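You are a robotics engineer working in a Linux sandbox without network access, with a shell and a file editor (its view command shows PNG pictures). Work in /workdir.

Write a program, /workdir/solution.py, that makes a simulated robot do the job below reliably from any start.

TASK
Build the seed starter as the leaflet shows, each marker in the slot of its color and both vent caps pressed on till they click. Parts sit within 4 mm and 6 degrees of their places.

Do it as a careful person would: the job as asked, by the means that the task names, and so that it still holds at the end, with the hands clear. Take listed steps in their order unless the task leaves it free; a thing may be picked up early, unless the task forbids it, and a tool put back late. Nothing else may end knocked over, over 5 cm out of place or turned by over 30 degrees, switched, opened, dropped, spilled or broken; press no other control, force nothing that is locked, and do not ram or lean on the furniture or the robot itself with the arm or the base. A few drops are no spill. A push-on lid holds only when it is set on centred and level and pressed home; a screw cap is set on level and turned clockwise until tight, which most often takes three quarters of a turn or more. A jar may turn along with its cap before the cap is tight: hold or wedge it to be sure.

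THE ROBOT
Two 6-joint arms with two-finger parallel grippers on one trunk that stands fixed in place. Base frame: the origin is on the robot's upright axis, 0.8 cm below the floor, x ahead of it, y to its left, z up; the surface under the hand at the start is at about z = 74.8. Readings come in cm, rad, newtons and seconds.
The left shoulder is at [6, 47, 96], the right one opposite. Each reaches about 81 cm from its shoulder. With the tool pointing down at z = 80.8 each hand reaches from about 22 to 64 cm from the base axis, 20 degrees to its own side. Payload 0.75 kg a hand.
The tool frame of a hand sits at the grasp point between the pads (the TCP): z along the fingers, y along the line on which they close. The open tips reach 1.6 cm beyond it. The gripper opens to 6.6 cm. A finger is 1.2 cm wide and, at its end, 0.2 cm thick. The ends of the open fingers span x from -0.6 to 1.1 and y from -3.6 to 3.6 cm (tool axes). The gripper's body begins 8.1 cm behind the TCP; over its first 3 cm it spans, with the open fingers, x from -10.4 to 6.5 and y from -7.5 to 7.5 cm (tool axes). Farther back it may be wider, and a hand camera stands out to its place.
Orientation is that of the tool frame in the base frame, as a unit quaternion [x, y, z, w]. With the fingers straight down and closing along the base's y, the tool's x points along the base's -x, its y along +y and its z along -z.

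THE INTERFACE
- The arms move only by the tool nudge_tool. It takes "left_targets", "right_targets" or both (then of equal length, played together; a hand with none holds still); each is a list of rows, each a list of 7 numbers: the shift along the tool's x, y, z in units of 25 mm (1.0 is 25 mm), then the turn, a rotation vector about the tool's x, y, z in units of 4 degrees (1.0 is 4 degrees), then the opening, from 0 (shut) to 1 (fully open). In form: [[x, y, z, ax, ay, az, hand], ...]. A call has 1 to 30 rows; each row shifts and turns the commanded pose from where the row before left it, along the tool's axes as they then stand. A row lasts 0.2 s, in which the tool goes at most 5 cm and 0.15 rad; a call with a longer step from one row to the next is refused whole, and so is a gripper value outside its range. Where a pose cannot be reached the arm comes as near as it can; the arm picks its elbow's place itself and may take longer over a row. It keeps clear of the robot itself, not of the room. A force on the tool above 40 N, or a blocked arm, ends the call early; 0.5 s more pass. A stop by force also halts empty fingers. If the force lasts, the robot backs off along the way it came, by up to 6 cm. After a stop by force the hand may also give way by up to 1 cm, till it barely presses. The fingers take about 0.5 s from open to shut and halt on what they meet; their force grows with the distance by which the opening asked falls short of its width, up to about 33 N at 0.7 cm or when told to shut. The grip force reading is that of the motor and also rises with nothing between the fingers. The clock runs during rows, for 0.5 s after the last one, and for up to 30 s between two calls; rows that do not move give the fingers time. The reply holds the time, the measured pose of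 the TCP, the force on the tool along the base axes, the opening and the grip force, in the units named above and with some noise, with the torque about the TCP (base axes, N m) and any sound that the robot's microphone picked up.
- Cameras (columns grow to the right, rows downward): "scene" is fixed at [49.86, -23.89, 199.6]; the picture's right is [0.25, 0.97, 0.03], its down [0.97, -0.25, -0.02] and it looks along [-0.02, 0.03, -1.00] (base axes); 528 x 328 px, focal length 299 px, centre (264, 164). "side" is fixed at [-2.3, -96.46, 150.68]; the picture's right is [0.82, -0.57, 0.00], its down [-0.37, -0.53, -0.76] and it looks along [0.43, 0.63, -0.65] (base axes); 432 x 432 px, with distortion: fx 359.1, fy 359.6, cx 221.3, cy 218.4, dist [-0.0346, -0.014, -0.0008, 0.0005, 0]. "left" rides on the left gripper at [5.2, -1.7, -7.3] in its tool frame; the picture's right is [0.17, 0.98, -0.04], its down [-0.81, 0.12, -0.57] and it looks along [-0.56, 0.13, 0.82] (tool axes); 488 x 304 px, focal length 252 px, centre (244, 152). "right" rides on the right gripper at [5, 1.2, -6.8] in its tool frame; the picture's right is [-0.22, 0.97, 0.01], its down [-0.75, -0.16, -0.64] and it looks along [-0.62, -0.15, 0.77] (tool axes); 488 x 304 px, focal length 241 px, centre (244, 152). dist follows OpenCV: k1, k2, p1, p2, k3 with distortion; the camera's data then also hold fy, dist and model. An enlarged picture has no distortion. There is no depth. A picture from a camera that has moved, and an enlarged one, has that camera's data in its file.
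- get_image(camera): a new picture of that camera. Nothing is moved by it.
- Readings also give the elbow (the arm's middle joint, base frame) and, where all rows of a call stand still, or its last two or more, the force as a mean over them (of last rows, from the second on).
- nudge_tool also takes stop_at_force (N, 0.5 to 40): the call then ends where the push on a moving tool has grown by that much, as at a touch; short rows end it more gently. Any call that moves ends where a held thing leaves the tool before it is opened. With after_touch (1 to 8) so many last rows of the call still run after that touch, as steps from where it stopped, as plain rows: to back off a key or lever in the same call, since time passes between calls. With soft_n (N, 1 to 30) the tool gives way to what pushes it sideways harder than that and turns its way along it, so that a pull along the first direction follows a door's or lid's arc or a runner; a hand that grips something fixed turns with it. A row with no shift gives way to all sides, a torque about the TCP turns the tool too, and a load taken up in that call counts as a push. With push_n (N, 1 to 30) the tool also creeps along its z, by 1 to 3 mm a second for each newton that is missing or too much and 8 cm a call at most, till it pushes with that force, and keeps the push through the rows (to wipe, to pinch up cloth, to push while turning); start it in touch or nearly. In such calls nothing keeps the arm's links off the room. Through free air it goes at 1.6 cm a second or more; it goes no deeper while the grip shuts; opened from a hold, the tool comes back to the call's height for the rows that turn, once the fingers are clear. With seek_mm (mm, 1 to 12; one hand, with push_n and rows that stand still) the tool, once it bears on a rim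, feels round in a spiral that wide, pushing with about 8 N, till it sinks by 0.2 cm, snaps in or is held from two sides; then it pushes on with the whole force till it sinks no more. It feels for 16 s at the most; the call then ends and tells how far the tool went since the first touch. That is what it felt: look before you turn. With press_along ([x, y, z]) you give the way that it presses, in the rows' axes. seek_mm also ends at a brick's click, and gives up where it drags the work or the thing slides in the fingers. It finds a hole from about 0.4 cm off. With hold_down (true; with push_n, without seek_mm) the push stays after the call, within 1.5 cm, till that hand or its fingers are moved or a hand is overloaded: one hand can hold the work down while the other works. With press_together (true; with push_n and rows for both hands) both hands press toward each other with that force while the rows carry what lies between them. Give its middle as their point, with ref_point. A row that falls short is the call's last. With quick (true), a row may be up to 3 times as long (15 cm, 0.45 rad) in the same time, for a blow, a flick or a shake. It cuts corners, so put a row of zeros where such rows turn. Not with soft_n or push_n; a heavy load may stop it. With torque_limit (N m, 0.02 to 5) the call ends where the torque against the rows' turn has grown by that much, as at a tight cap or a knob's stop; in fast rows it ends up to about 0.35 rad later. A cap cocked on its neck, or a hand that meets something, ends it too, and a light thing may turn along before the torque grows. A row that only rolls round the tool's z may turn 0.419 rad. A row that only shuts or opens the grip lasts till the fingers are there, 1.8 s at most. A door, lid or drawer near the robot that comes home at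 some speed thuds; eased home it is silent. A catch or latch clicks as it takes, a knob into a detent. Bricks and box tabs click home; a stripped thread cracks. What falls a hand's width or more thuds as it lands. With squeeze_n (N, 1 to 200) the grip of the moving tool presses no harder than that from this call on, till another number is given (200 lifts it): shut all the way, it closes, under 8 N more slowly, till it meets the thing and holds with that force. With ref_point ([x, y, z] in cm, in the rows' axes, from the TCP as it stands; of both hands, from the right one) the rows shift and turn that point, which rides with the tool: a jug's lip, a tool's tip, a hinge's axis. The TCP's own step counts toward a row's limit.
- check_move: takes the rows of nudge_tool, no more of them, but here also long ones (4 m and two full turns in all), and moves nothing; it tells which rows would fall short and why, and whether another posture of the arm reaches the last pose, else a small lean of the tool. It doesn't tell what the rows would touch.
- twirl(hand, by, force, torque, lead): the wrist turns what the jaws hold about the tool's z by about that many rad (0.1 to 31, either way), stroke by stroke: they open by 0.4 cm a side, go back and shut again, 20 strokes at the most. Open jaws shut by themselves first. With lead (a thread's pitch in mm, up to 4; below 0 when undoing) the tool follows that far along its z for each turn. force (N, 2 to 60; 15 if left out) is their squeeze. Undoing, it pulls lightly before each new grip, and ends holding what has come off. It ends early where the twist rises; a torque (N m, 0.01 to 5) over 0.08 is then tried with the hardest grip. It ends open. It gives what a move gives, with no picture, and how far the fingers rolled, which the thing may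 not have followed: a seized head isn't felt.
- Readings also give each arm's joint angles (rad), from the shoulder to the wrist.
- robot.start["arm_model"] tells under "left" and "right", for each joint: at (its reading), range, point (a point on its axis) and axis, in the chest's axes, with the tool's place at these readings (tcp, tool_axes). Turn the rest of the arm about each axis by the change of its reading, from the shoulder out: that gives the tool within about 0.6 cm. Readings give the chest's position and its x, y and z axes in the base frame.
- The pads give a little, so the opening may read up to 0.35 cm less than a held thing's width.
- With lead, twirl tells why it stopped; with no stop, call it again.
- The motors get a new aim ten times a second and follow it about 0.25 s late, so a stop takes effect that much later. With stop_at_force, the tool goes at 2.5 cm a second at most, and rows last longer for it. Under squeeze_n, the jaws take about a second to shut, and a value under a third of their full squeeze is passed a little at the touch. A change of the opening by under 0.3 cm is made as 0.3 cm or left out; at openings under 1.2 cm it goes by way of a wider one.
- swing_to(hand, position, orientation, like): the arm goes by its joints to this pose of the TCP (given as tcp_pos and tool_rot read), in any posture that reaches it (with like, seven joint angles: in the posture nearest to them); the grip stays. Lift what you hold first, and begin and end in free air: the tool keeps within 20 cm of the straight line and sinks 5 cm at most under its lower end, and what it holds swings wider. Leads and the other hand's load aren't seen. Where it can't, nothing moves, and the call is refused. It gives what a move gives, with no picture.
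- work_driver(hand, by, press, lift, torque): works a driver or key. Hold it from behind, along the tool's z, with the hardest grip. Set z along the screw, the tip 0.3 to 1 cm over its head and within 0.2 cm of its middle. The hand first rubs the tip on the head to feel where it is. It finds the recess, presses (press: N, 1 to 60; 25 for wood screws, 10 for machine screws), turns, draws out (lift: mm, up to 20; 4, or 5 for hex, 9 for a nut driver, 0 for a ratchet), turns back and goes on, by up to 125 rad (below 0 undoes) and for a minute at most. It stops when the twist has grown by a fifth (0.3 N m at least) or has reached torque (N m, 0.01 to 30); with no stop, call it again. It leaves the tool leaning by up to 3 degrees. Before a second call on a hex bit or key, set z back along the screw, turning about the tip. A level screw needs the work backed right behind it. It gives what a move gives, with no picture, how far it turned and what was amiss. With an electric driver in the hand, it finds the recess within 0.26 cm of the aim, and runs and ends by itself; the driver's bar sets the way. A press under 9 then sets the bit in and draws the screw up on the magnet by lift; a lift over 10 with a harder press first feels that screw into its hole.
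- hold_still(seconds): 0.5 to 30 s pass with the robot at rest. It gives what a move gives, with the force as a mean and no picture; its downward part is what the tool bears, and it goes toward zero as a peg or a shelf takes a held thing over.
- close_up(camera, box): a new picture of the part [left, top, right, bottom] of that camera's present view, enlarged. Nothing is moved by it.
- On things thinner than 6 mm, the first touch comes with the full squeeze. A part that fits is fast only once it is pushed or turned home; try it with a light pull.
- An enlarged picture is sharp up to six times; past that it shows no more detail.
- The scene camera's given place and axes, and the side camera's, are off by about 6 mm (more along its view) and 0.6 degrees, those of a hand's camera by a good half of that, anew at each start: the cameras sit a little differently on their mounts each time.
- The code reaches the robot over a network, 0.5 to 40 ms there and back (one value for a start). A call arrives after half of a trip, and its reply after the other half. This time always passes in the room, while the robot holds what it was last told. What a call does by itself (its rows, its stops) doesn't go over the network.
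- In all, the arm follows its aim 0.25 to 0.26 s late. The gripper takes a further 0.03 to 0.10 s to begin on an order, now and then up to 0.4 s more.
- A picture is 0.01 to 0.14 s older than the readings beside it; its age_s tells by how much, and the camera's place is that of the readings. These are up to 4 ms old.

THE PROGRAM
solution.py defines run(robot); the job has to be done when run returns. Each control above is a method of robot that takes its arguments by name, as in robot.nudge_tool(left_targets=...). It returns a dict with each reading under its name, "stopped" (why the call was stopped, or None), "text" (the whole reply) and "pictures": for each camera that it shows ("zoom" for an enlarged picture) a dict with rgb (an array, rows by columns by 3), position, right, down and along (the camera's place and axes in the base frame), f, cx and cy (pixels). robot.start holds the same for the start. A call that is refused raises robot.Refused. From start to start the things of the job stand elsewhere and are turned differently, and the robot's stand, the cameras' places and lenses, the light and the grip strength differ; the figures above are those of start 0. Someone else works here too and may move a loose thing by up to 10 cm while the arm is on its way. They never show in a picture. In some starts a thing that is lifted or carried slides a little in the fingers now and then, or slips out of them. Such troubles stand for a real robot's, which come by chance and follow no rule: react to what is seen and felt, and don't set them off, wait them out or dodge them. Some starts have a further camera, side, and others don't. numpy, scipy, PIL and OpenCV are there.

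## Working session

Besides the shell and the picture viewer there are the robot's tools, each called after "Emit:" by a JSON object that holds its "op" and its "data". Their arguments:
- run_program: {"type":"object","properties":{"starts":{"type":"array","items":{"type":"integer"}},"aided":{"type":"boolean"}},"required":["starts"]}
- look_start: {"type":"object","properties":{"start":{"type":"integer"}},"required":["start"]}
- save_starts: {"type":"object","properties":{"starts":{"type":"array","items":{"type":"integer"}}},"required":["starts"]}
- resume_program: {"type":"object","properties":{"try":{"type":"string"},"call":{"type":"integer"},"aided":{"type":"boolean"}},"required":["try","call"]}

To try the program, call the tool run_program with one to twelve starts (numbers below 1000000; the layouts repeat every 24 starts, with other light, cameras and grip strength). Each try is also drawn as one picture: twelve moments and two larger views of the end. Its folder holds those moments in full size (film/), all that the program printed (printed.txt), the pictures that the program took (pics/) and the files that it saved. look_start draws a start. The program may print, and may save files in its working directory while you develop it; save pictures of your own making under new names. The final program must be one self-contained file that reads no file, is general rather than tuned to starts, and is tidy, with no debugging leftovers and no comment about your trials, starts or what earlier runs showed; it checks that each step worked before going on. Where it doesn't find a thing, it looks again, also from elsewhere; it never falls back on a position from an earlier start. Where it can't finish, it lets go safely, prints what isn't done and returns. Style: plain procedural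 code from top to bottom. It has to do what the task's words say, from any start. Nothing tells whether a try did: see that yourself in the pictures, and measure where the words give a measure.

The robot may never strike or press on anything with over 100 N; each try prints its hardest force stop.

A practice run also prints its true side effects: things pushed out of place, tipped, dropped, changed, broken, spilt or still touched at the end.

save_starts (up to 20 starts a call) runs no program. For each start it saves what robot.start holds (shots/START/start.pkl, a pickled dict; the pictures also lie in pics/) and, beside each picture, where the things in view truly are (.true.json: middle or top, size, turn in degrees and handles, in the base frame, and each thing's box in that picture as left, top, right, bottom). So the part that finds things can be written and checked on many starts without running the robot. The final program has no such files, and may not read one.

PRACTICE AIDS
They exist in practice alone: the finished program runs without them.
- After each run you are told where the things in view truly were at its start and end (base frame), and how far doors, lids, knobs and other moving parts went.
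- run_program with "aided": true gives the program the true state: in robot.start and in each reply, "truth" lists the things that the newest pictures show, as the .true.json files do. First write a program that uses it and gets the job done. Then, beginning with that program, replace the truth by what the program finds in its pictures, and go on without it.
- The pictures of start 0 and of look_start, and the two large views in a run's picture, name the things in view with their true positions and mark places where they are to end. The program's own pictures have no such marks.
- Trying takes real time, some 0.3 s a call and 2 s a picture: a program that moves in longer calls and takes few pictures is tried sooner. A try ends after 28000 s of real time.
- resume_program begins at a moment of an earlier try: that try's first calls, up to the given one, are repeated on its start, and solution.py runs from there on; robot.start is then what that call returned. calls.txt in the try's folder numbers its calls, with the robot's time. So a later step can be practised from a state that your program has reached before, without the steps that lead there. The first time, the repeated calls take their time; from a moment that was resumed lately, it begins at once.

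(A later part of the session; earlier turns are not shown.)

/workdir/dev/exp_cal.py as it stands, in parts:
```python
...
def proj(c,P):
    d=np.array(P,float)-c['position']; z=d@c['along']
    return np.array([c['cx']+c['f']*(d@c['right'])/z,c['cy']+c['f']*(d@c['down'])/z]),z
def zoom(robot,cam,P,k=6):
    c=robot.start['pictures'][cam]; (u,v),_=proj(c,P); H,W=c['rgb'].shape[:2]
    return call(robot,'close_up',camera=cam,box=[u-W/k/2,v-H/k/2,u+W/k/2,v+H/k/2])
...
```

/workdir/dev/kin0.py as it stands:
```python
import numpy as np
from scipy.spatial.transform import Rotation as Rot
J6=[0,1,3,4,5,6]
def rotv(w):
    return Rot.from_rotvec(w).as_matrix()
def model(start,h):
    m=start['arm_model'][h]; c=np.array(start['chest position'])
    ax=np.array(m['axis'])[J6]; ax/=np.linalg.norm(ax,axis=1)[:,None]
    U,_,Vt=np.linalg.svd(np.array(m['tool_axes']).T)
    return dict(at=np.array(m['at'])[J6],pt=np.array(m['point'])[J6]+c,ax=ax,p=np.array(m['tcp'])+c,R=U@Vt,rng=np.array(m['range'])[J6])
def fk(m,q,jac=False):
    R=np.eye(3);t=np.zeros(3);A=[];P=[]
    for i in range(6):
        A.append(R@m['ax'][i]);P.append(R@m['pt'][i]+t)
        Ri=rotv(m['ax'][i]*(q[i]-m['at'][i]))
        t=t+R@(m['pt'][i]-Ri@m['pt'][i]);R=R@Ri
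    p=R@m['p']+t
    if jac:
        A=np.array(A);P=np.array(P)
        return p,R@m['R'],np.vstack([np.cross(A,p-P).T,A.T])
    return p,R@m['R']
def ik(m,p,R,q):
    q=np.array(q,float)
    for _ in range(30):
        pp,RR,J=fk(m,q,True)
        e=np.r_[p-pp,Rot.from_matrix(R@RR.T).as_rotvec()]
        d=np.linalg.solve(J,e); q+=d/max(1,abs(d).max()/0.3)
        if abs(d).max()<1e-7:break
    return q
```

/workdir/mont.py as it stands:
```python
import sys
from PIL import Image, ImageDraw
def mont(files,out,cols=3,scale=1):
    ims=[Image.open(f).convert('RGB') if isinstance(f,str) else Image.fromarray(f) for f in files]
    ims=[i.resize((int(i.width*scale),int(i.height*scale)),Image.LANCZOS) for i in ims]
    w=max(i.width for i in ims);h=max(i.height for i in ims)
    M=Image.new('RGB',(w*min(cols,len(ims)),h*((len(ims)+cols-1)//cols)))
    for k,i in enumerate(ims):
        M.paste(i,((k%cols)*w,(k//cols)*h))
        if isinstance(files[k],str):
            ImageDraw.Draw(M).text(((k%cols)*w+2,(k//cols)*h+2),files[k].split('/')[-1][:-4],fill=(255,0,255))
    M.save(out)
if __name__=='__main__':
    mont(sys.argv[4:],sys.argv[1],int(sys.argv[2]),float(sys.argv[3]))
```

```bash
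cd /workdir; cat > dev/tr.py <<'EOF'
import json,glob
def truth(s):
    seen={}
    for f in sorted(glob.glob(f'/workdir/shots/{s}/pics/*.true.json')):
        for t in json.load(open(f))['things']:
            t.pop('box',None); seen[json.dumps(t)]=t
    return list(seen.values())
EOF
python3 - <<'EOF'
import sys;sys.path.insert(0,'/workdir/dev')
from tr import *
import numpy as np,os
for s in (0,24,48,1,25,49,2,1010,11,500003):
    T=truth(s); g=lambda n:[t for t in T if n in t['name']]
    print(s,os.path.exists(f'/workdir/shots/{s}/pics/000_side.png'),[(t['centre'],t['yaw'],t['size'][0]) for t in g('reserv')+g('pot deck')+g('basil')],sorted(t['centre'][:2] for t in g('leg'))[:2])
L=np.array([6,47]);R=np.array([6,-47])
d=lambda t,S:round(float(np.linalg.norm(np.array(t['centre'][:2])-S)))
def rel(t,S):
    v=np.array(t['centre'][:2])-S
    return round((t['yaw']-np.degrees(np.arctan2(v[1],v[0]))+90)%180-90)
for s in range(24):
    T=truth(s); g=lambda n:[t for t in T if n in t['name']]
    r=g('reserv')[0];k=g('pot deck')[0]
    print(s,'sz',r['size'][0],'z',r['foot_top_z'][0],'res',r['centre'][:2],r['yaw'],(d(r,L),d(r,R)),'deck',d(k,L),rel(k,L),'legs',[(d(t,R) if d(t,R)<d(t,L) else (d(t,L),d(t,R))) for t in g('leg')],'pots',[(d(t,L) if d(t,R)>d(t,L) else (d(t,L),d(t,R))) for t in g('sown')],'mk',[(d(t,R),rel(t,R)) for t in g('basil')+g('squash')],{t['tilt'] for t in T})
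EOF
```

```text
0 True [([50.7, -18.1, 76.4], 83.0, 26.7), ([66.4, 16.3, 76.2], -112.0, 25.7), ([27.2, -56.2, 78.5], -90.0, 3.1)] [[20.7, -38.3], [30.3, -63.7]]
24 True [([50.7, -18.1, 76.4], 83.0, 26.7), ([66.4, 16.3, 76.2], -112.0, 25.7), ([27.2, -56.2, 78.5], -90.0, 3.1)] [[30.3, -63.7], [32.1, -26.0]]
48 True [([50.7, -18.1, 76.4], 83.0, 26.7), ([66.4, 16.3, 76.2], -112.0, 25.7), ([27.2, -56.2, 78.5], -90.0, 3.1)] [[20.7, -38.3], [30.3, -63.7]]
1 True [([55.4, -1.9, 75.2], 21.0, 24.6), ([64.5, 32.2, 75.0], -69.0, 23.7), ([47.4, -44.2, 77.2], -69.0, 2.8)] [[38.0, -32.1], [38.4, -14.7]]
25 True [([55.4, -1.9, 75.2], 21.0, 24.6), ([64.5, 32.3, 75.0], -69.0, 23.7), ([47.4, -44.2, 77.2], -69.0, 2.8)] [[38.0, -32.1], [38.4, -14.7]]
49 True [([55.4, -1.9, 75.2], 21.0, 24.6), ([64.5, 32.2, 75.0], -69.0, 23.7), ([47.4, -44.2, 77.2], -69.0, 2.8)] [[38.0, -32.1], [38.4, -14.7]]
2 True [([44.3, -9.4, 76.0], -110.0, 24.1), ([66.0, 20.7, 75.8], 1.0, 23.2), ([30.5, -50.0, 78.0], -105.0, 2.8)] [[26.9, -25.6], [31.4, -1.4]]
1010 True [([44.3, -9.4, 76.0], -110.0, 24.1), ([66.0, 20.7, 75.8], 1.0, 23.2), ([30.5, -50.0, 78.0], -105.0, 2.8)] [[26.9, -25.6], [31.4, -1.4]]
11 True [([44.3, -4.0, 75.5], 3.0, 24.7), ([53.4, 34.9, 75.3], 112.0, 23.7), ([39.9, -39.5, 77.5], -82.0, 2.8)] [[46.3, -30.0], [46.8, -37.6]]
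500003 True [([44.3, -4.0, 75.5], 3.0, 24.7), ([53.4, 34.8, 75.3], 112.0, 23.7), ([39.9, -39.5, 77.5], -82.0, 2.8)] [[46.3, -30.0], [46.8, -37.7]]
0 sz 26.7 z 74.8 res [50.7, -18.1] 83.0 (79, 53) deck 68 -85 legs [44, 29, 17, 33] pots [(59, 47), 49, 57, (69, 38), 47] mk [(23, -67), (25, 60)] {0, 3}
1 sz 24.6 z 73.7 res [55.4, -1.9] 21.0 (70, 67) deck 60 -55 legs [50, 46, 34, 35] pots [35, 46, 25, 52, 44] mk [(41, -73), (41, 79)] {0, 3}
2 sz 24.1 z 74.6 res [44.3, -9.4] -110.0 (68, 54) deck 66 25 legs [32, 52, 30, 36] pots [51, 34, 39, (84, 63), 47] mk [(25, 82), (34, 47)] {0, 3}
3 sz 26.2 z 74.0 res [44.9, -0.2] -88.0 (61, 61) deck 44 -65 legs [(75, 76), 36, 44, 52] pots [48, 39, 22, 63, 28] mk [(42, 74), (52, 51)] {0, 3}
4 sz 25.9 z 74.9 res [57.5, 1.1] 16.0 (69, 70) deck 51 0 legs [50, 42, (52, 61), 52] pots [22, 41, 36, 29, 54] mk [(46, 70), (50, 61)] {0, 3}
5 sz 24.3 z 74.3 res [55.4, 5.5] 171.0 (65, 72) deck 48 -51 legs [54, 43, 66, 39] pots [36, 47, 25, 42, 33] mk [(47, 83), (53, 62)] {0, 3}
6 sz 27.1 z 74.1 res [47.6, 4.3] -110.0 (60, 66) deck 66 6 legs [37, 69, 29, 35] pots [41, 53, 42, 45, 44] mk [(24, 47), (42, 25)] {0, 3}
7 sz 26.3 z 73.3 res [52.9, 4.2] -89.0 (63, 69) deck 58 -78 legs [43, (52, 60), 51, 56] pots [47, 36, 26, 46, 72] mk [(39, 65), (51, 43)] {0, 3}
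8 sz 24.6 z 73.8 res [48.0, 0.6] 70.0 (63, 63) deck 64 11 legs [71, 71, 46, 38] pots [38, 48, 48, 34, 43] mk [(21, 60), (36, 31)] {0, 3}
9 sz 26.4 z 74.7 res [47.6, 3.0] -86.0 (61, 65) deck 45 89 legs [60, 45, 30, 68] pots [27, 63, 38, 44, 75] mk [(38, 82), (47, 55)] {0, 3}
10 sz 25.2 z 74.5 res [53.7, -4.3] 5.0 (70, 64) deck 53 76 legs [48, 42, 59, 38] pots [35, 40, 58, 33, 47] mk [(29, 83), (38, 51)] {0, 3}
11 sz 24.7 z 74.1 res [44.3, -4.0] 3.0 (64, 58) deck 49 -54 legs [48, (73, 77), 44, 42] pots [39, 44, 35, 29, 39] mk [(35, 86), (42, 57)] {0, 3}
12 sz 25.2 z 73.9 res [43.6, 2.5] 78.0 (58, 62) deck 64 -86 legs [(69, 70), 18, 45, 43] pots [46, 45, 54, 36, 47] mk [(23, 44), (41, 24)] {0, 3}
13 sz 24.4 z 73.2 res [41.1, -14.9] -106.0 (71, 48) deck 65 -45 legs [23, 21, 58, 58] pots [52, 38, 42, (82, 65), 49] mk [(21, 87), (30, 45)] {0, 3}
14 sz 26.6 z 74.2 res [45.9, -15.8] -108.0 (74, 51) deck 65 -72 legs [25, 41, 51, 43] pots [53, 42, 38, 56, 48] mk [(25, 76), (37, 41)] {0, 3}
15 sz 24.3 z 74.7 res [49.4, -3.5] -86.0 (67, 61) deck 52 -84 legs [35, 54, 31, 45] pots [45, 28, 41, 55, 44] mk [(35, 83), (37, 71)] {0, 3}
16 sz 25.1 z 73.8 res [48.6, -4.9] -85.0 (67, 60) deck 56 -64 legs [(74, 75), 32, 39, 36] pots [51, (58, 50), 36, 49, 41] mk [(30, -82), (34, 62)] {0, 3}
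17 sz 24.8 z 73.2 res [49.5, 6.0] 173.0 (60, 69) deck 48 28 legs [39, 67, 45, 47] pots [38, (55, 51), 32, 50, 21] mk [(34, 81), (42, 53)] {0, 3}
18 sz 24.1 z 73.6 res [47.9, -7.4] -84.0 (69, 58) deck 72 -79 legs [72, 27, 29] pots [(69, 42), 68, (54, 54), (83, 68), 40, 60] mk [(31, 73), (41, 46)] {0, 3}
19 sz 26.0 z 74.1 res [55.8, -21.8] 75.0 (85, 56) deck 73 -49 legs [39, 24, 32, 18] pots [57, 52, (70, 69), 61, 48] mk [(31, -76), (33, 66)] {0, 3}
20 sz 25.9 z 75.0 res [51.8, -2.1] -160.0 (67, 64) deck 51 -67 legs [49, 57, 30, 32] pots [38, 35, 24, 42, 31] mk [(38, 87), (42, 64)] {0, 3}
21 sz 24.5 z 74.3 res [44.8, -1.4] -86.0 (62, 60) deck 48 58 legs [66, 45, 38, 42] pots [41, 24, 17, 35, 40] mk [(31, -81), (34, 64)] {0, 3}
22 sz 25.7 z 74.9 res [46.6, -7.1] 179.0 (68, 57) deck 54 -67 legs [(48, 62), 37, 36, 45] pots [55, 36, 30, 41, 41] mk [(32, 75), (43, 47)] {0, 3}
23 sz 24.5 z 74.2 res [47.9, -6.3] -73.0 (68, 58) deck 62 -68 legs [44, 64, 59, 39] pots [50, 45, 34, 41, (55, 53)] mk [(27, 67), (39, 40)] {0, 3}
```

```bash
cd /workdir; d=runs/005_start0/pics; python3 mont.py pics/a.png 3 1 $d/087_right.png $d/088_zoom.png $d/089_zoom.png $d/096_right.png $d/097_zoom.png $d/098_zoom.png $d/100_right.png $d/101_zoom.png $d/007_zoom.png
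```

```text
(no output)
```

View /workdir/pics/a.png

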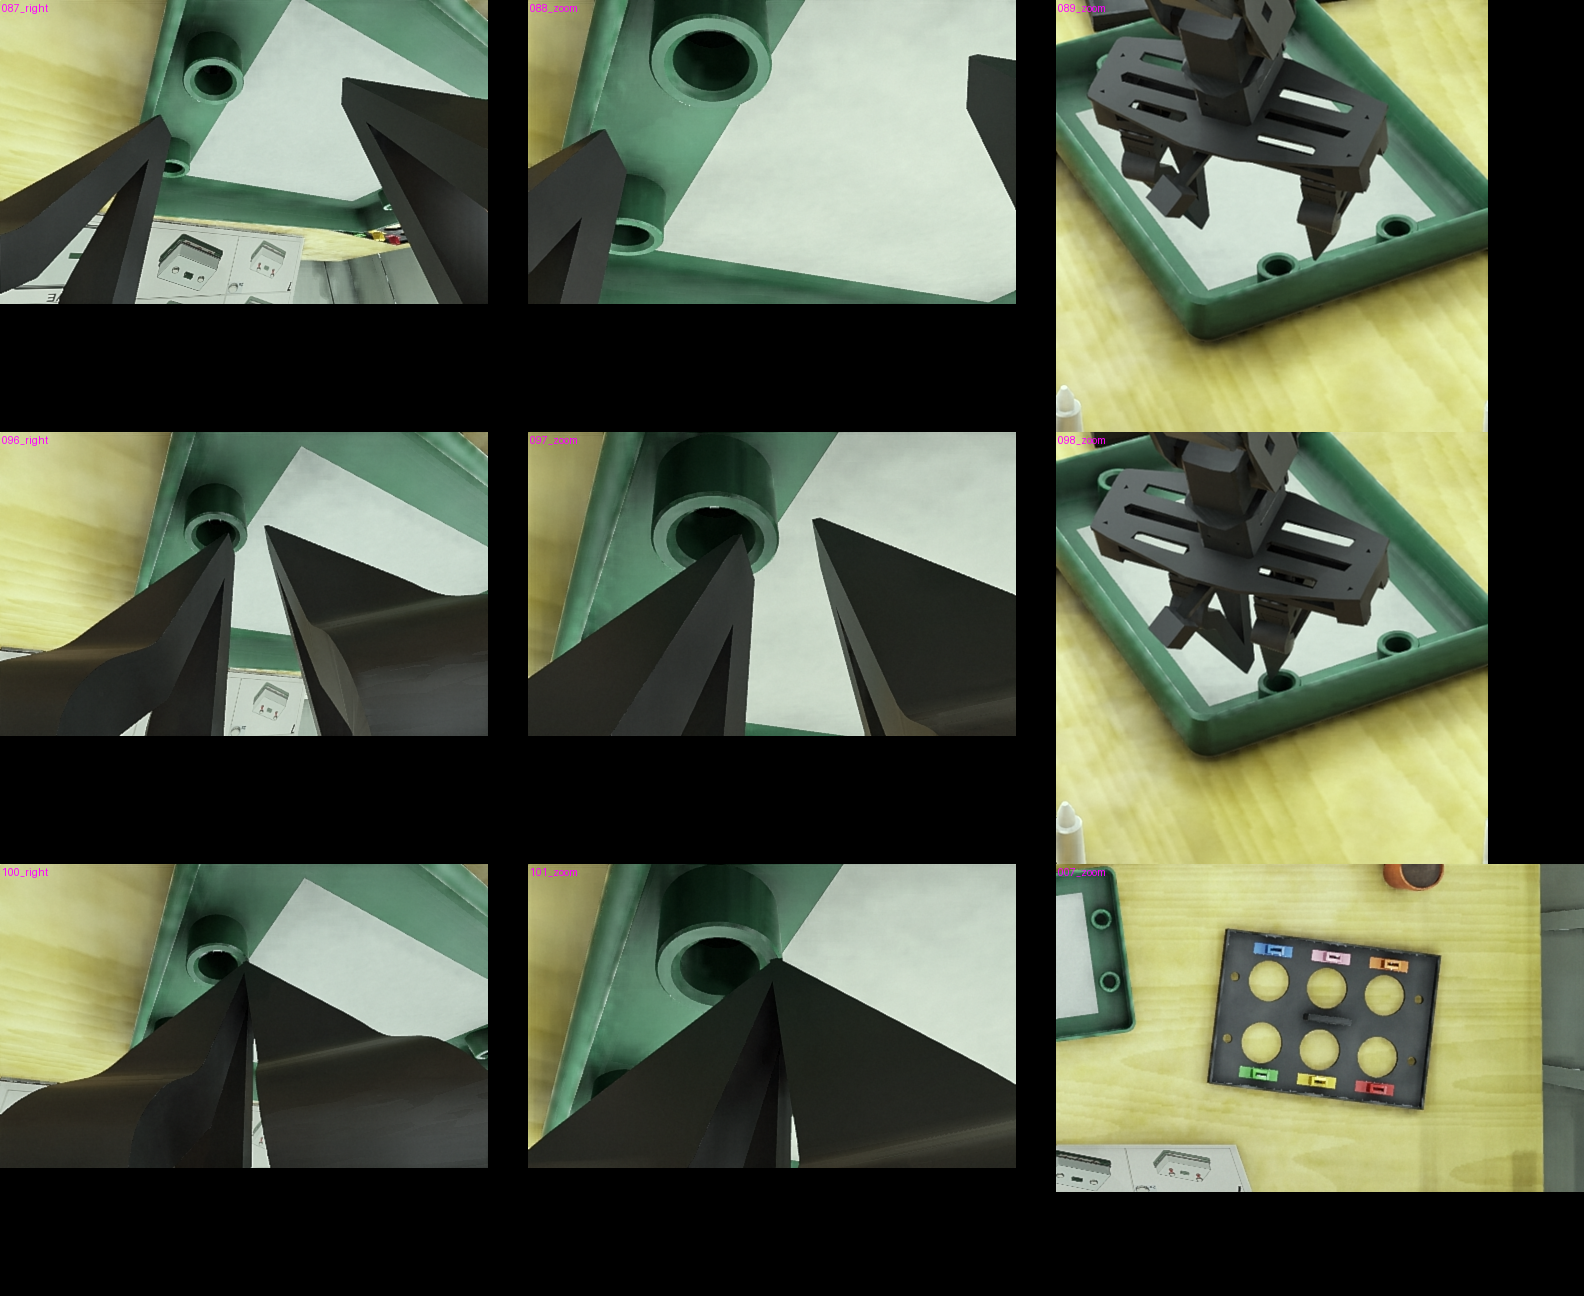

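```bash
cd /workdir; cat > dev/vis0.py <<'EOF'
import numpy as np,cv2,json,pickle
from PIL import Image
def load(f):
    c=json.load(open(f.replace('.png','.json')))
    c={k:(np.array(v,float) if isinstance(v,list) else v) for k,v in c.items()}
    c['rgb']=np.array(Image.open(f).convert('RGB'));return c
def proj(c,P):
    d=np.array(P,float)-c['position']; z=d@c['along']
    return np.stack([c['cx']+c['f']*(d@c['right'])/z-.5,c['cy']+c['f']*(d@c['down'])/z-.5],-1)
def ortho(c,o,ex,ey,hx,hy,res,grid=1):
    xs=np.arange(-hx,hx,1/res);ys=np.arange(hy,-hy,-1/res)
    X,Y=np.meshgrid(xs,ys);P=np.array(o)+X[...,None]*np.array(ex)+Y[...,None]*np.array(ey)
    uv=proj(c,P).astype(np.float32);im=cv2.remap(c['rgb'],uv[...,0],uv[...,1],cv2.INTER_CUBIC)
    if grid:
        g=im.copy()
        for x in range(-int(hx),int(hx)+1,grid):
            u=int(round((x+hx)*res));cv2.line(g,(u,0),(u,im.shape[0]),(255,0,255) if x%5==0 else (0,255,255),1)
        for y in range(-int(hy),int(hy)+1,grid):
            v=int(round((hy-y)*res));cv2.line(g,(0,v),(im.shape[1],v),(255,0,255) if y%5==0 else (0,255,255),1)
        im=cv2.addWeighted(im,.65,g,.35,0)
    return im
def axes(yaw,s=1):
    a=np.radians(yaw);return np.array([np.cos(a),np.sin(a),0])*s,np.array([-np.sin(a),np.cos(a),0])*s
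EOF
python3 - <<'EOF'
import sys;sys.path.insert(0,'/workdir/dev');sys.path.insert(0,'/workdir')
from vis0 import *
from mont import mont
out=[]
for s,sc,z,res,deck in((0,26.7/26,74.8,(50.7,-18.1,83),(66.4,16.3,-112)),(7,26.3/26,73.3,(52.9,4.2,-89),(63.4,39,94))):
  import glob
  Z=sorted(glob.glob(f'/workdir/runs/005_start{s}/pics/*zoom.png'))
  for f,t,h in((Z[0],res,.35),(Z[2],deck,.3)):
    c=load(f);o=np.array([t[0],t[1],z+h]);yaw=t[2]
    for it in range(3):
        ex,ey=axes(yaw,sc);im=ortho(c,o,ex,ey,15,11,26,0)
        if t is res: m=(im[...,2]>150).astype(np.uint8)
        else: m=(im.max(2)<110).astype(np.uint8)
        cs,_=cv2.findContours(m,cv2.RETR_EXTERNAL,cv2.CHAIN_APPROX_NONE);k=max(cs,key=cv2.contourArea)
        (u,v),(w,hh),a=cv2.minAreaRect(k)
        if a>45:a-=90;w,hh=hh,w
        o=o+ex*(u/26-15)+ey*(11-v/26);yaw-=a
    print(o,yaw,w/26,hh/26)
    if t is deck:
        n,l,st,ce=cv2.connectedComponentsWithStats(1-m)
        for i in range(1,n):
            if 100<st[i,4]<50000:print('  ',np.round([ce[i,0]/26-15,11-ce[i,1]/26,st[i,2]/26,st[i,3]/26],2))
    out.append(ortho(c,o,*axes(yaw,sc),15,11,26))
mont(out,'/workdir/pics/a.png',2)
EOF
```

```text
[ 49.86973059 -17.34120295  75.15      ] 83.29083251953125 18.53845919095553 14.153843806340145
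[65.66919787 17.45614959 75.1       ] -111.50394439697266 25.692302997295673 18.384613037109375
   [0.1  7.25 4.65 1.42]
   [-6.78  7.24  4.65  1.42]
   [6.96 7.26 4.69 1.42]
   [-6.65  3.62  4.69  4.85]
   [7.06 3.63 4.73 4.85]
   [0.2  3.63 4.69 4.77]
   [11.13  3.61  0.92  1.04]
   [ 7.06 -3.61  4.73  4.85]
   [-6.66 -3.63  4.65  4.81]
   [ 0.2  -3.63  4.69  4.77]
   [11.09 -3.62  0.81  0.96]
   [-10.69  -3.68   0.73   0.81]
   [ 6.96 -7.24  4.69  1.46]
   [-6.8  -7.27  4.65  1.46]
   [ 0.09 -7.26  4.65  1.42]
[51.75369409  5.55386304 73.65      ] -89.21539664268494 18.423074575570915 13.99999765249399
[62.16481601 40.58826244 73.6       ] 94.40779113769531 25.846153846153847 18.384615384615383
   [0.03 7.22 4.65 1.42]
   [6.9  7.23 4.62 1.35]
   [-6.79  7.19  4.58  1.35]
   [-6.9   3.62  4.69  4.73]
   [-0.06  3.64  4.62  4.73]
   [6.78 3.64 4.62 4.69]
   [-6.89 -3.57  4.69  4.69]
   [-0.06 -3.58  4.65  4.65]
   [ 6.78 -3.56  4.65  4.69]
   [ 6.9  -7.22  4.65  1.46]
   [-6.81 -7.23  4.62  1.46]
   [ 0.04 -7.23  4.62  1.46]
```

View /workdir/pics/a.png

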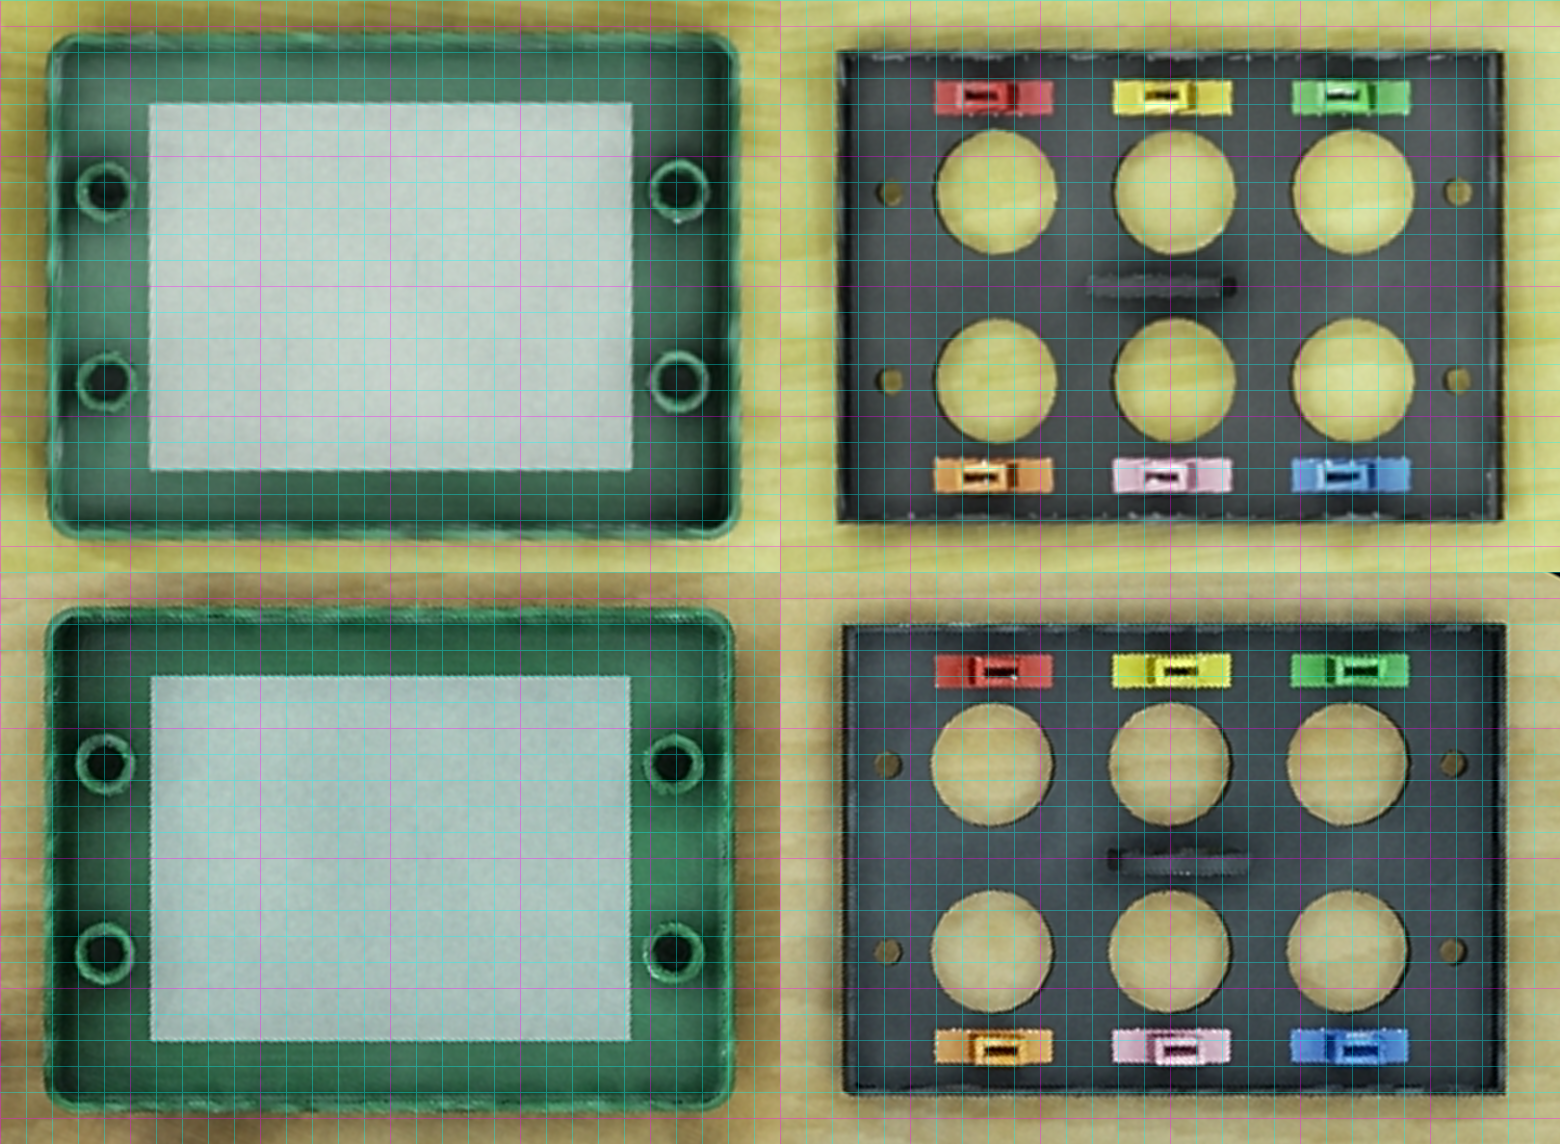

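```bash
cd /workdir; cat > dev/fit0.py <<'EOF'
import numpy as np,cv2
from vis0 import *
from kin0 import *
from scipy.optimize import least_squares
def rect(a,b,z,n=1.0,cut=0,c=(0,0),N=None):
    P=[];T=[]
    for (x0,y0,x1,y1,k) in((-a+cut,-b,a-cut,-b,N[0]),(a,-b+cut,a,b-cut,N[1]),(a-cut,b,-a+cut,b,N[0]),(-a,b-cut,-a,-b+cut,N[1])):
        t=(np.arange(k)+.5)/k;L=np.hypot(x1-x0,y1-y0)
        P.append(np.c_[c[0]+x0+(x1-x0)*t,c[1]+y0+(y1-y0)*t,np.full(k,z)]);T.append(np.tile([(x1-x0)/L,(y1-y0)/L,0],(k,1)))
    return np.vstack(P),np.vstack(T)
def circ(x,y,z,r,n=24):
    a=np.arange(n)*2*np.pi/n
    return np.c_[x+r*np.cos(a),y+r*np.sin(a),np.full(n,z)],np.c_[-np.sin(a),np.cos(a),0*a]
def cam_of(c):
    U,_,Vt=np.linalg.svd(np.c_[c['right'],c['down'],c['along']]);return U@Vt,np.array(c['position'])
def pr(c,R,t,P):
    d=(P-t)@R;z=np.maximum(d[:,2],.1)
    return np.c_[c['cx']-.5+c['f']*d[:,0]/z,c['cy']-.5+c['f']*d[:,1]/z]
def search(img,mask,uv,n,pol,rng):
    k=np.arange(-rng-1,rng+1.01,.5)
    S=(uv[:,None]+k[None,:,None]*n[:,None]).astype(np.float32)
    v=cv2.remap(img,S[...,0],S[...,1],cv2.INTER_LINEAR,borderMode=cv2.BORDER_REPLICATE)
    ok=cv2.remap(mask,S[...,0],S[...,1],cv2.INTER_NEAREST)
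    g=np.zeros_like(v);g[:,2:-2]=(v[:,4:]-v[:,:-4])*pol[:,None]
    g*=ok
    i=np.argmax(g*np.exp(-.5*(k/rng)**2),1).clip(1,len(k)-2);r=np.arange(len(uv))
    a,b,c=g[r,i-1],g[r,i],g[r,i+1]
    off=k[i]+.5*np.clip(.5*(a-c)/np.minimum(a-2*b+c,-1e-6),-1,1)
    return off,b*(ok[:,len(k)//2]>0)
def fit(c,img,mask,R,t,P,T,pol,ranges,thr=.15,vis=None):
    for rng in ranges:
        uv=pr(c,R,t,P);d=pr(c,R,t,P+.01*T)-uv;d/=np.linalg.norm(d,axis=1)[:,None]+1e-12;n=np.c_[-d[:,1],d[:,0]]
        off,g=search(img,mask,uv,n,pol,rng);ok=g>thr
        if vis is not None: ok&=vis(t)
        if ok.sum()<10:return None
        tgt=uv+off[:,None]*n
        f=lambda x:np.r_[((pr(c,rotv(x[:3])@R,t+x[3:],P[ok])-tgt[ok])*n[ok]).sum(1),x[3:]*.1*rng,x[:3]]
        s=least_squares(f,np.zeros(6),loss='cauchy',f_scale=max(.4,rng/6),max_nfev=15)
        R=rotv(s.x[:3])@R;t=t+s.x[3:]
    return R,t,ok,tgt,n,s.fun[:-6]
def resmodel(g):
    parts=[(rect(g['ma'],g['mb'],.32,N=(30,24)),-1),(rect(g['a'],g['b'],g['h'],cut=1.2,N=(30,24)),1)]
    for sx in(1,-1):
        for sy in(1,-1): parts.append((circ(sx*g['sx'],sy*g['sy'],g['sh'],g['sr']),1))
    return np.vstack([p[0][0] for p in parts]),np.vstack([p[0][1] for p in parts]),np.concatenate([np.full(len(p[0][0]),p[1]) for p in parts]),np.concatenate([np.full(len(p[0][0]),min(i,2)) for i,p in enumerate(parts)])
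EOF
cat > dev/an1.py <<'EOF'
import sys;sys.path.insert(0,'/workdir/dev');sys.path.insert(0,'/workdir')
from fit0 import *
from mont import mont
np.set_printoptions(precision=2,suppress=True,linewidth=200)
g=dict(ma=9.2,mb=7.0,a=12.95,b=9.45,h=2.95,sx=10.8,sy=3.6,sh=1.9,sr=.75)
P,T,pol,kind=resmodel(g)
run=sys.argv[1]
L=pickle.load(open(f'/workdir/runs/{run}/log.pkl','rb'))
out=[];ims=[]
for h in('right','left'):
  E=[]
  for i,e in enumerate(L['log']):
    if e['name']=='nudge_tool':last=e['r']
    if e['name']=='get_image' and e['tag']=='cal' and h in e['r']['pics']:E.append((i,e,last))
  st=np.array([e['r']['pics'][h]['rgb'].max(2) for _,e,_ in E]);mask=cv2.erode((np.percentile(st,80,axis=0)>105).astype(np.uint8),np.ones((7,7)))
  dR=np.eye(3);dt=np.zeros(3);first=True
  for i,e,last in E:
    c=e['r']['pics'][h];tr=[t for t in e['r']['truth'] if 'reser' in t['name']]
    if not tr:continue
    tr=tr[0];s=tr['size'][0]/26;Ro=rotv([0,0,np.radians(tr['yaw'])]);o=np.array([*tr['centre'][:2],tr['foot_top_z'][0]])
    R0,t0=cam_of(c);R=Ro.T@R0;t=Ro.T@(t0-o)/s
    img=cv2.GaussianBlur(np.log(c['rgb'][...,0].astype(np.float32)+60),(0,0),.7)
    vis=lambda t:(kind!=1)|(((P-t)*np.c_[T[:,1],-T[:,0],0*T[:,0]]).sum(1)>0)
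    best=None
    for Ri in([R@dR] if not first else [R@rotv([a,b,0]) for a in(-.06,0,.06) for b in(-.06,0,.06)]):
        r=fit(c,img,mask,Ri,t+R@dt,P,T,pol,[20,14,8,4,2.5,2.5],.1,vis)
        if r is not None and (best is None or (abs(r[5])<.6).sum()>(abs(best[5])<.6).sum()):best=r
    if best is None:continue
    R1,t1,ok,tgt,n,res=best;good=(abs(res)<.6).sum()
    if good>60:dR=R.T@R1;dt=R.T@(t1-t);first=False
    Rw=Ro@R1;tw=o+s*Ro@t1;D=Rw@R0.T;tcp=np.array(last[h+'_tcp_pos']);q=np.array(last[h+'_joint angles'])[J6]
    az=q[0]*(1 if h=='right' else -1);A=rotv([0,0,-az])
    if len(sys.argv)>2:print(h[0],i,q,good,'%.2f'%np.median(abs(res)),'rot',A@np.degrees(Rot.from_matrix(D).as_rotvec()),'tcp',A@(tw+D@(tcp-t0)-tcp))
    out.append(dict(h=h,i=i,q=q,R0=R0,t0=t0,R1=R1,t1=t1,Ro=Ro,o=o,s=s,good=good,ok=ok,tgt=tgt,n=n,c={k:c[k] for k in('f','cx','cy')},tcp=tcp,med=np.median(abs(res))))
    im=c['rgb'].copy()
    for u in pr(c,R1,t1,P[ok]):cv2.circle(im,(int(round(u[0])),int(round(u[1]))),1,(255,0,0),-1)
    ims.append(im)
pickle.dump(out,open(f'/workdir/dev/cal_{run}.pkl','wb'))
mont(ims[::6][:9],'/workdir/pics/a.png',3)
EOF
python3 dev/an1.py 005_start3 v | awk 'NR<=33 || NR%4==0'
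```

```text
r 9 [0.83 0.51 1.24 0.   1.41 0.06] 142 0.25 rot [ 1.64 -1.13 -5.59] tcp [0.53 0.56 0.34]
r 11 [0.83 0.59 1.24 0.   1.31 0.06] 134 0.39 rot [ 3.4  -0.96 -5.7 ] tcp [0.42 0.11 0.62]
r 13 [0.83 0.72 1.18 0.   1.24 0.05] 120 0.18 rot [ 2.07 -0.94 -5.69] tcp [0.45 0.5  0.46]
r 15 [0.83 0.82 1.11 0.   1.22 0.05] 100 0.25 rot [ 2.34 -0.71 -5.81] tcp [0.45 0.54 0.49]
r 17 [0.83 0.76 1.16 0.   1.24 0.05] 116 0.18 rot [ 1.83 -1.18 -5.72] tcp [0.4  0.55 0.39]
r 19 [0.83 0.62 1.23 0.   1.31 0.05] 127 0.33 rot [ 0.85 -1.33 -5.68] tcp [0.42 0.77 0.39]
r 21 [0.83 0.77 0.93 0.   1.45 0.05] 119 0.32 rot [ 2.29 -0.89 -5.51] tcp [0.5  0.4  0.44]
r 23 [0.83 0.62 1.22 0.   1.31 0.05] 120 0.31 rot [ 0.32 -3.05 -5.65] tcp [0.06 0.88 0.07]
r 25 [0.83 0.49 1.45 0.   1.22 0.05] 110 0.29 rot [ 1.48 -1.49 -5.73] tcp [0.28 0.63 0.6 ]
r 27 [0.83 0.59 1.23 0.   1.32 0.05] 114 0.40 rot [ 0.39 -2.04 -5.68] tcp [0.25 0.93 0.21]
r 29 [0.9  0.61 1.21 0.   1.33 0.12] 109 0.39 rot [ 1.07 -2.64 -5.32] tcp [0.1  0.74 0.17]
r 31 [0.83 0.61 1.23 0.   1.31 0.05] 111 0.41 rot [ 0.52 -1.84 -5.68] tcp [0.29 0.87 0.28]
r 33 [ 0.75  0.61  1.23  0.    1.31 -0.02] 128 0.29 rot [ 1.59 -1.82 -5.68] tcp [0.2  0.56 0.41]
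r 35 [0.83 0.61 1.23 0.   1.31 0.04] 104 0.39 rot [ 0.17 -2.26 -5.66] tcp [0.2  0.96 0.19]
r 37 [ 0.8   0.61  1.2   0.    1.33 -0.5 ] 131 0.39 rot [ 1.84 -2.   -5.6 ] tcp [0.05 0.55 0.38]
r 39 [ 0.78  0.66  1.12  0.    1.36 -1.05] 154 0.42 rot [ 1.77 -2.01 -5.5 ] tcp [-0.1   0.56  0.33]
r 41 [ 0.77  0.73  0.99  0.    1.42 -1.58] 121 0.47 rot [ 1.64 -2.31 -5.55] tcp [-0.34  0.54  0.29]
r 43 [ 0.78  0.84  0.79  0.    1.52 -2.26] 106 0.37 rot [ 1.82 -1.68 -5.48] tcp [-0.23  0.32  0.35]
r 45 [ 0.77  0.76  0.98  0.01  1.42 -1.59] 119 0.45 rot [ 1.47 -2.69 -5.79] tcp [-0.39  0.58  0.23]
r 47 [ 0.79  0.64  1.19  0.    1.33 -0.51] 136 0.45 rot [ 1.37 -2.32 -5.45] tcp [-0.03  0.66  0.31]
r 49 [0.83 0.63 1.21 0.   1.32 0.04] 129 0.35 rot [ 1.69 -1.55 -5.73] tcp [0.32 0.57 0.54]
r 51 [0.86 0.63 1.19 0.   1.34 0.6 ] 134 0.42 rot [ 1.52 -2.96 -5.42] tcp [0.08 0.47 0.15]
r 53 [0.88 0.67 1.1  0.   1.37 1.14] 98 0.48 rot [ 0.98 -2.66 -5.48] tcp [0.1  0.44 0.26]
r 55 [0.88 0.74 0.97 0.   1.43 1.67] 95 0.42 rot [ 1.4  -0.85 -5.82] tcp [0.69 0.29 0.53]
r 57 [0.87 0.85 0.78 0.   1.52 2.35] 70 0.50 rot [ 2.36 -0.78 -5.79] tcp [ 0.49 -0.12  0.49]
r 59 [0.88 0.69 1.09 0.   1.37 1.16] 105 0.32 rot [ 2.16 -0.57 -6.05] tcp [0.81 0.22 0.57]
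r 61 [0.83 0.63 1.21 0.   1.32 0.05] 132 0.34 rot [ 2.   -0.68 -5.67] tcp [0.58 0.49 0.53]
r 63 [0.83 1.09 0.34 0.01 1.95 0.05] 128 0.32 rot [ 1.97 -4.29 -5.23] tcp [1.2  0.18 1.64]
r 65 [0.83 1.09 0.33 0.01 1.94 0.05] 133 0.35 rot [ 2.26 -1.78 -5.26] tcp [0.27 0.13 0.21]
r 67 [0.83 0.61 1.31 0.   1.22 0.05] 103 0.41 rot [ 0.86 -0.91 -5.73] tcp [0.06 0.73 0.06]
r 69 [ 0.84  0.35  1.79 -0.03  0.71  0.08] 120 0.28 rot [ 3.42 -1.02 -5.73] tcp [0.31 0.43 0.74]
r 71 [ 0.86  0.17  2.24 -0.26  0.18  0.33] 120 0.35 rot [ 4.14 -1.52 -5.3 ] tcp [-0.02  0.6   0.79]
r 73 [ 0.85  0.33  1.8  -0.03  0.71  0.09] 121 0.28 rot [ 3.41 -1.01 -5.73] tcp [0.31 0.43 0.76]
l 103 [ 0.83  0.73  1.16 -0.01  1.25  0.06] 137 0.32 rot [-0.2  -0.06  1.39] tcp [-0.35  0.12 -0.15]
l 111 [ 0.83  0.77  0.92 -0.01  1.45  0.06] 155 0.33 rot [ 0.2  -0.24  1.24] tcp [-0.39 -0.04 -0.13]
l 119 [ 0.76  0.6   1.23 -0.01  1.32 -0.02] 133 0.31 rot [ 0.14 -0.25  1.51] tcp [-0.43 -0.02 -0.11]
l 127 [ 0.86  0.62  1.19 -0.01  1.34  0.6 ] 141 0.31 rot [-0.33  0.27  1.36] tcp [-0.28 -0.01 -0.01]
l 135 [ 0.89  0.78  0.94 -0.01  1.44  1.69] 91 0.45 rot [-1.46  1.88  1.67] tcp [0.45 0.2  0.09]
l 143 [ 0.79  0.66  1.13 -0.01  1.36 -1.04] 157 0.48 rot [-0.71  0.44  1.28] tcp [-0.14  0.46 -0.09]
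l 151 [ 0.83  0.63  1.21 -0.01  1.32  0.05] 143 0.41 rot [-1.38  0.27  1.29] tcp [-0.26  0.39 -0.17]
l 159 [ 0.84  0.36  1.78 -0.03  0.71  0.08] 133 0.38 rot [-1.55  0.5   1.05] tcp [-0.23  0.45 -0.22]
```

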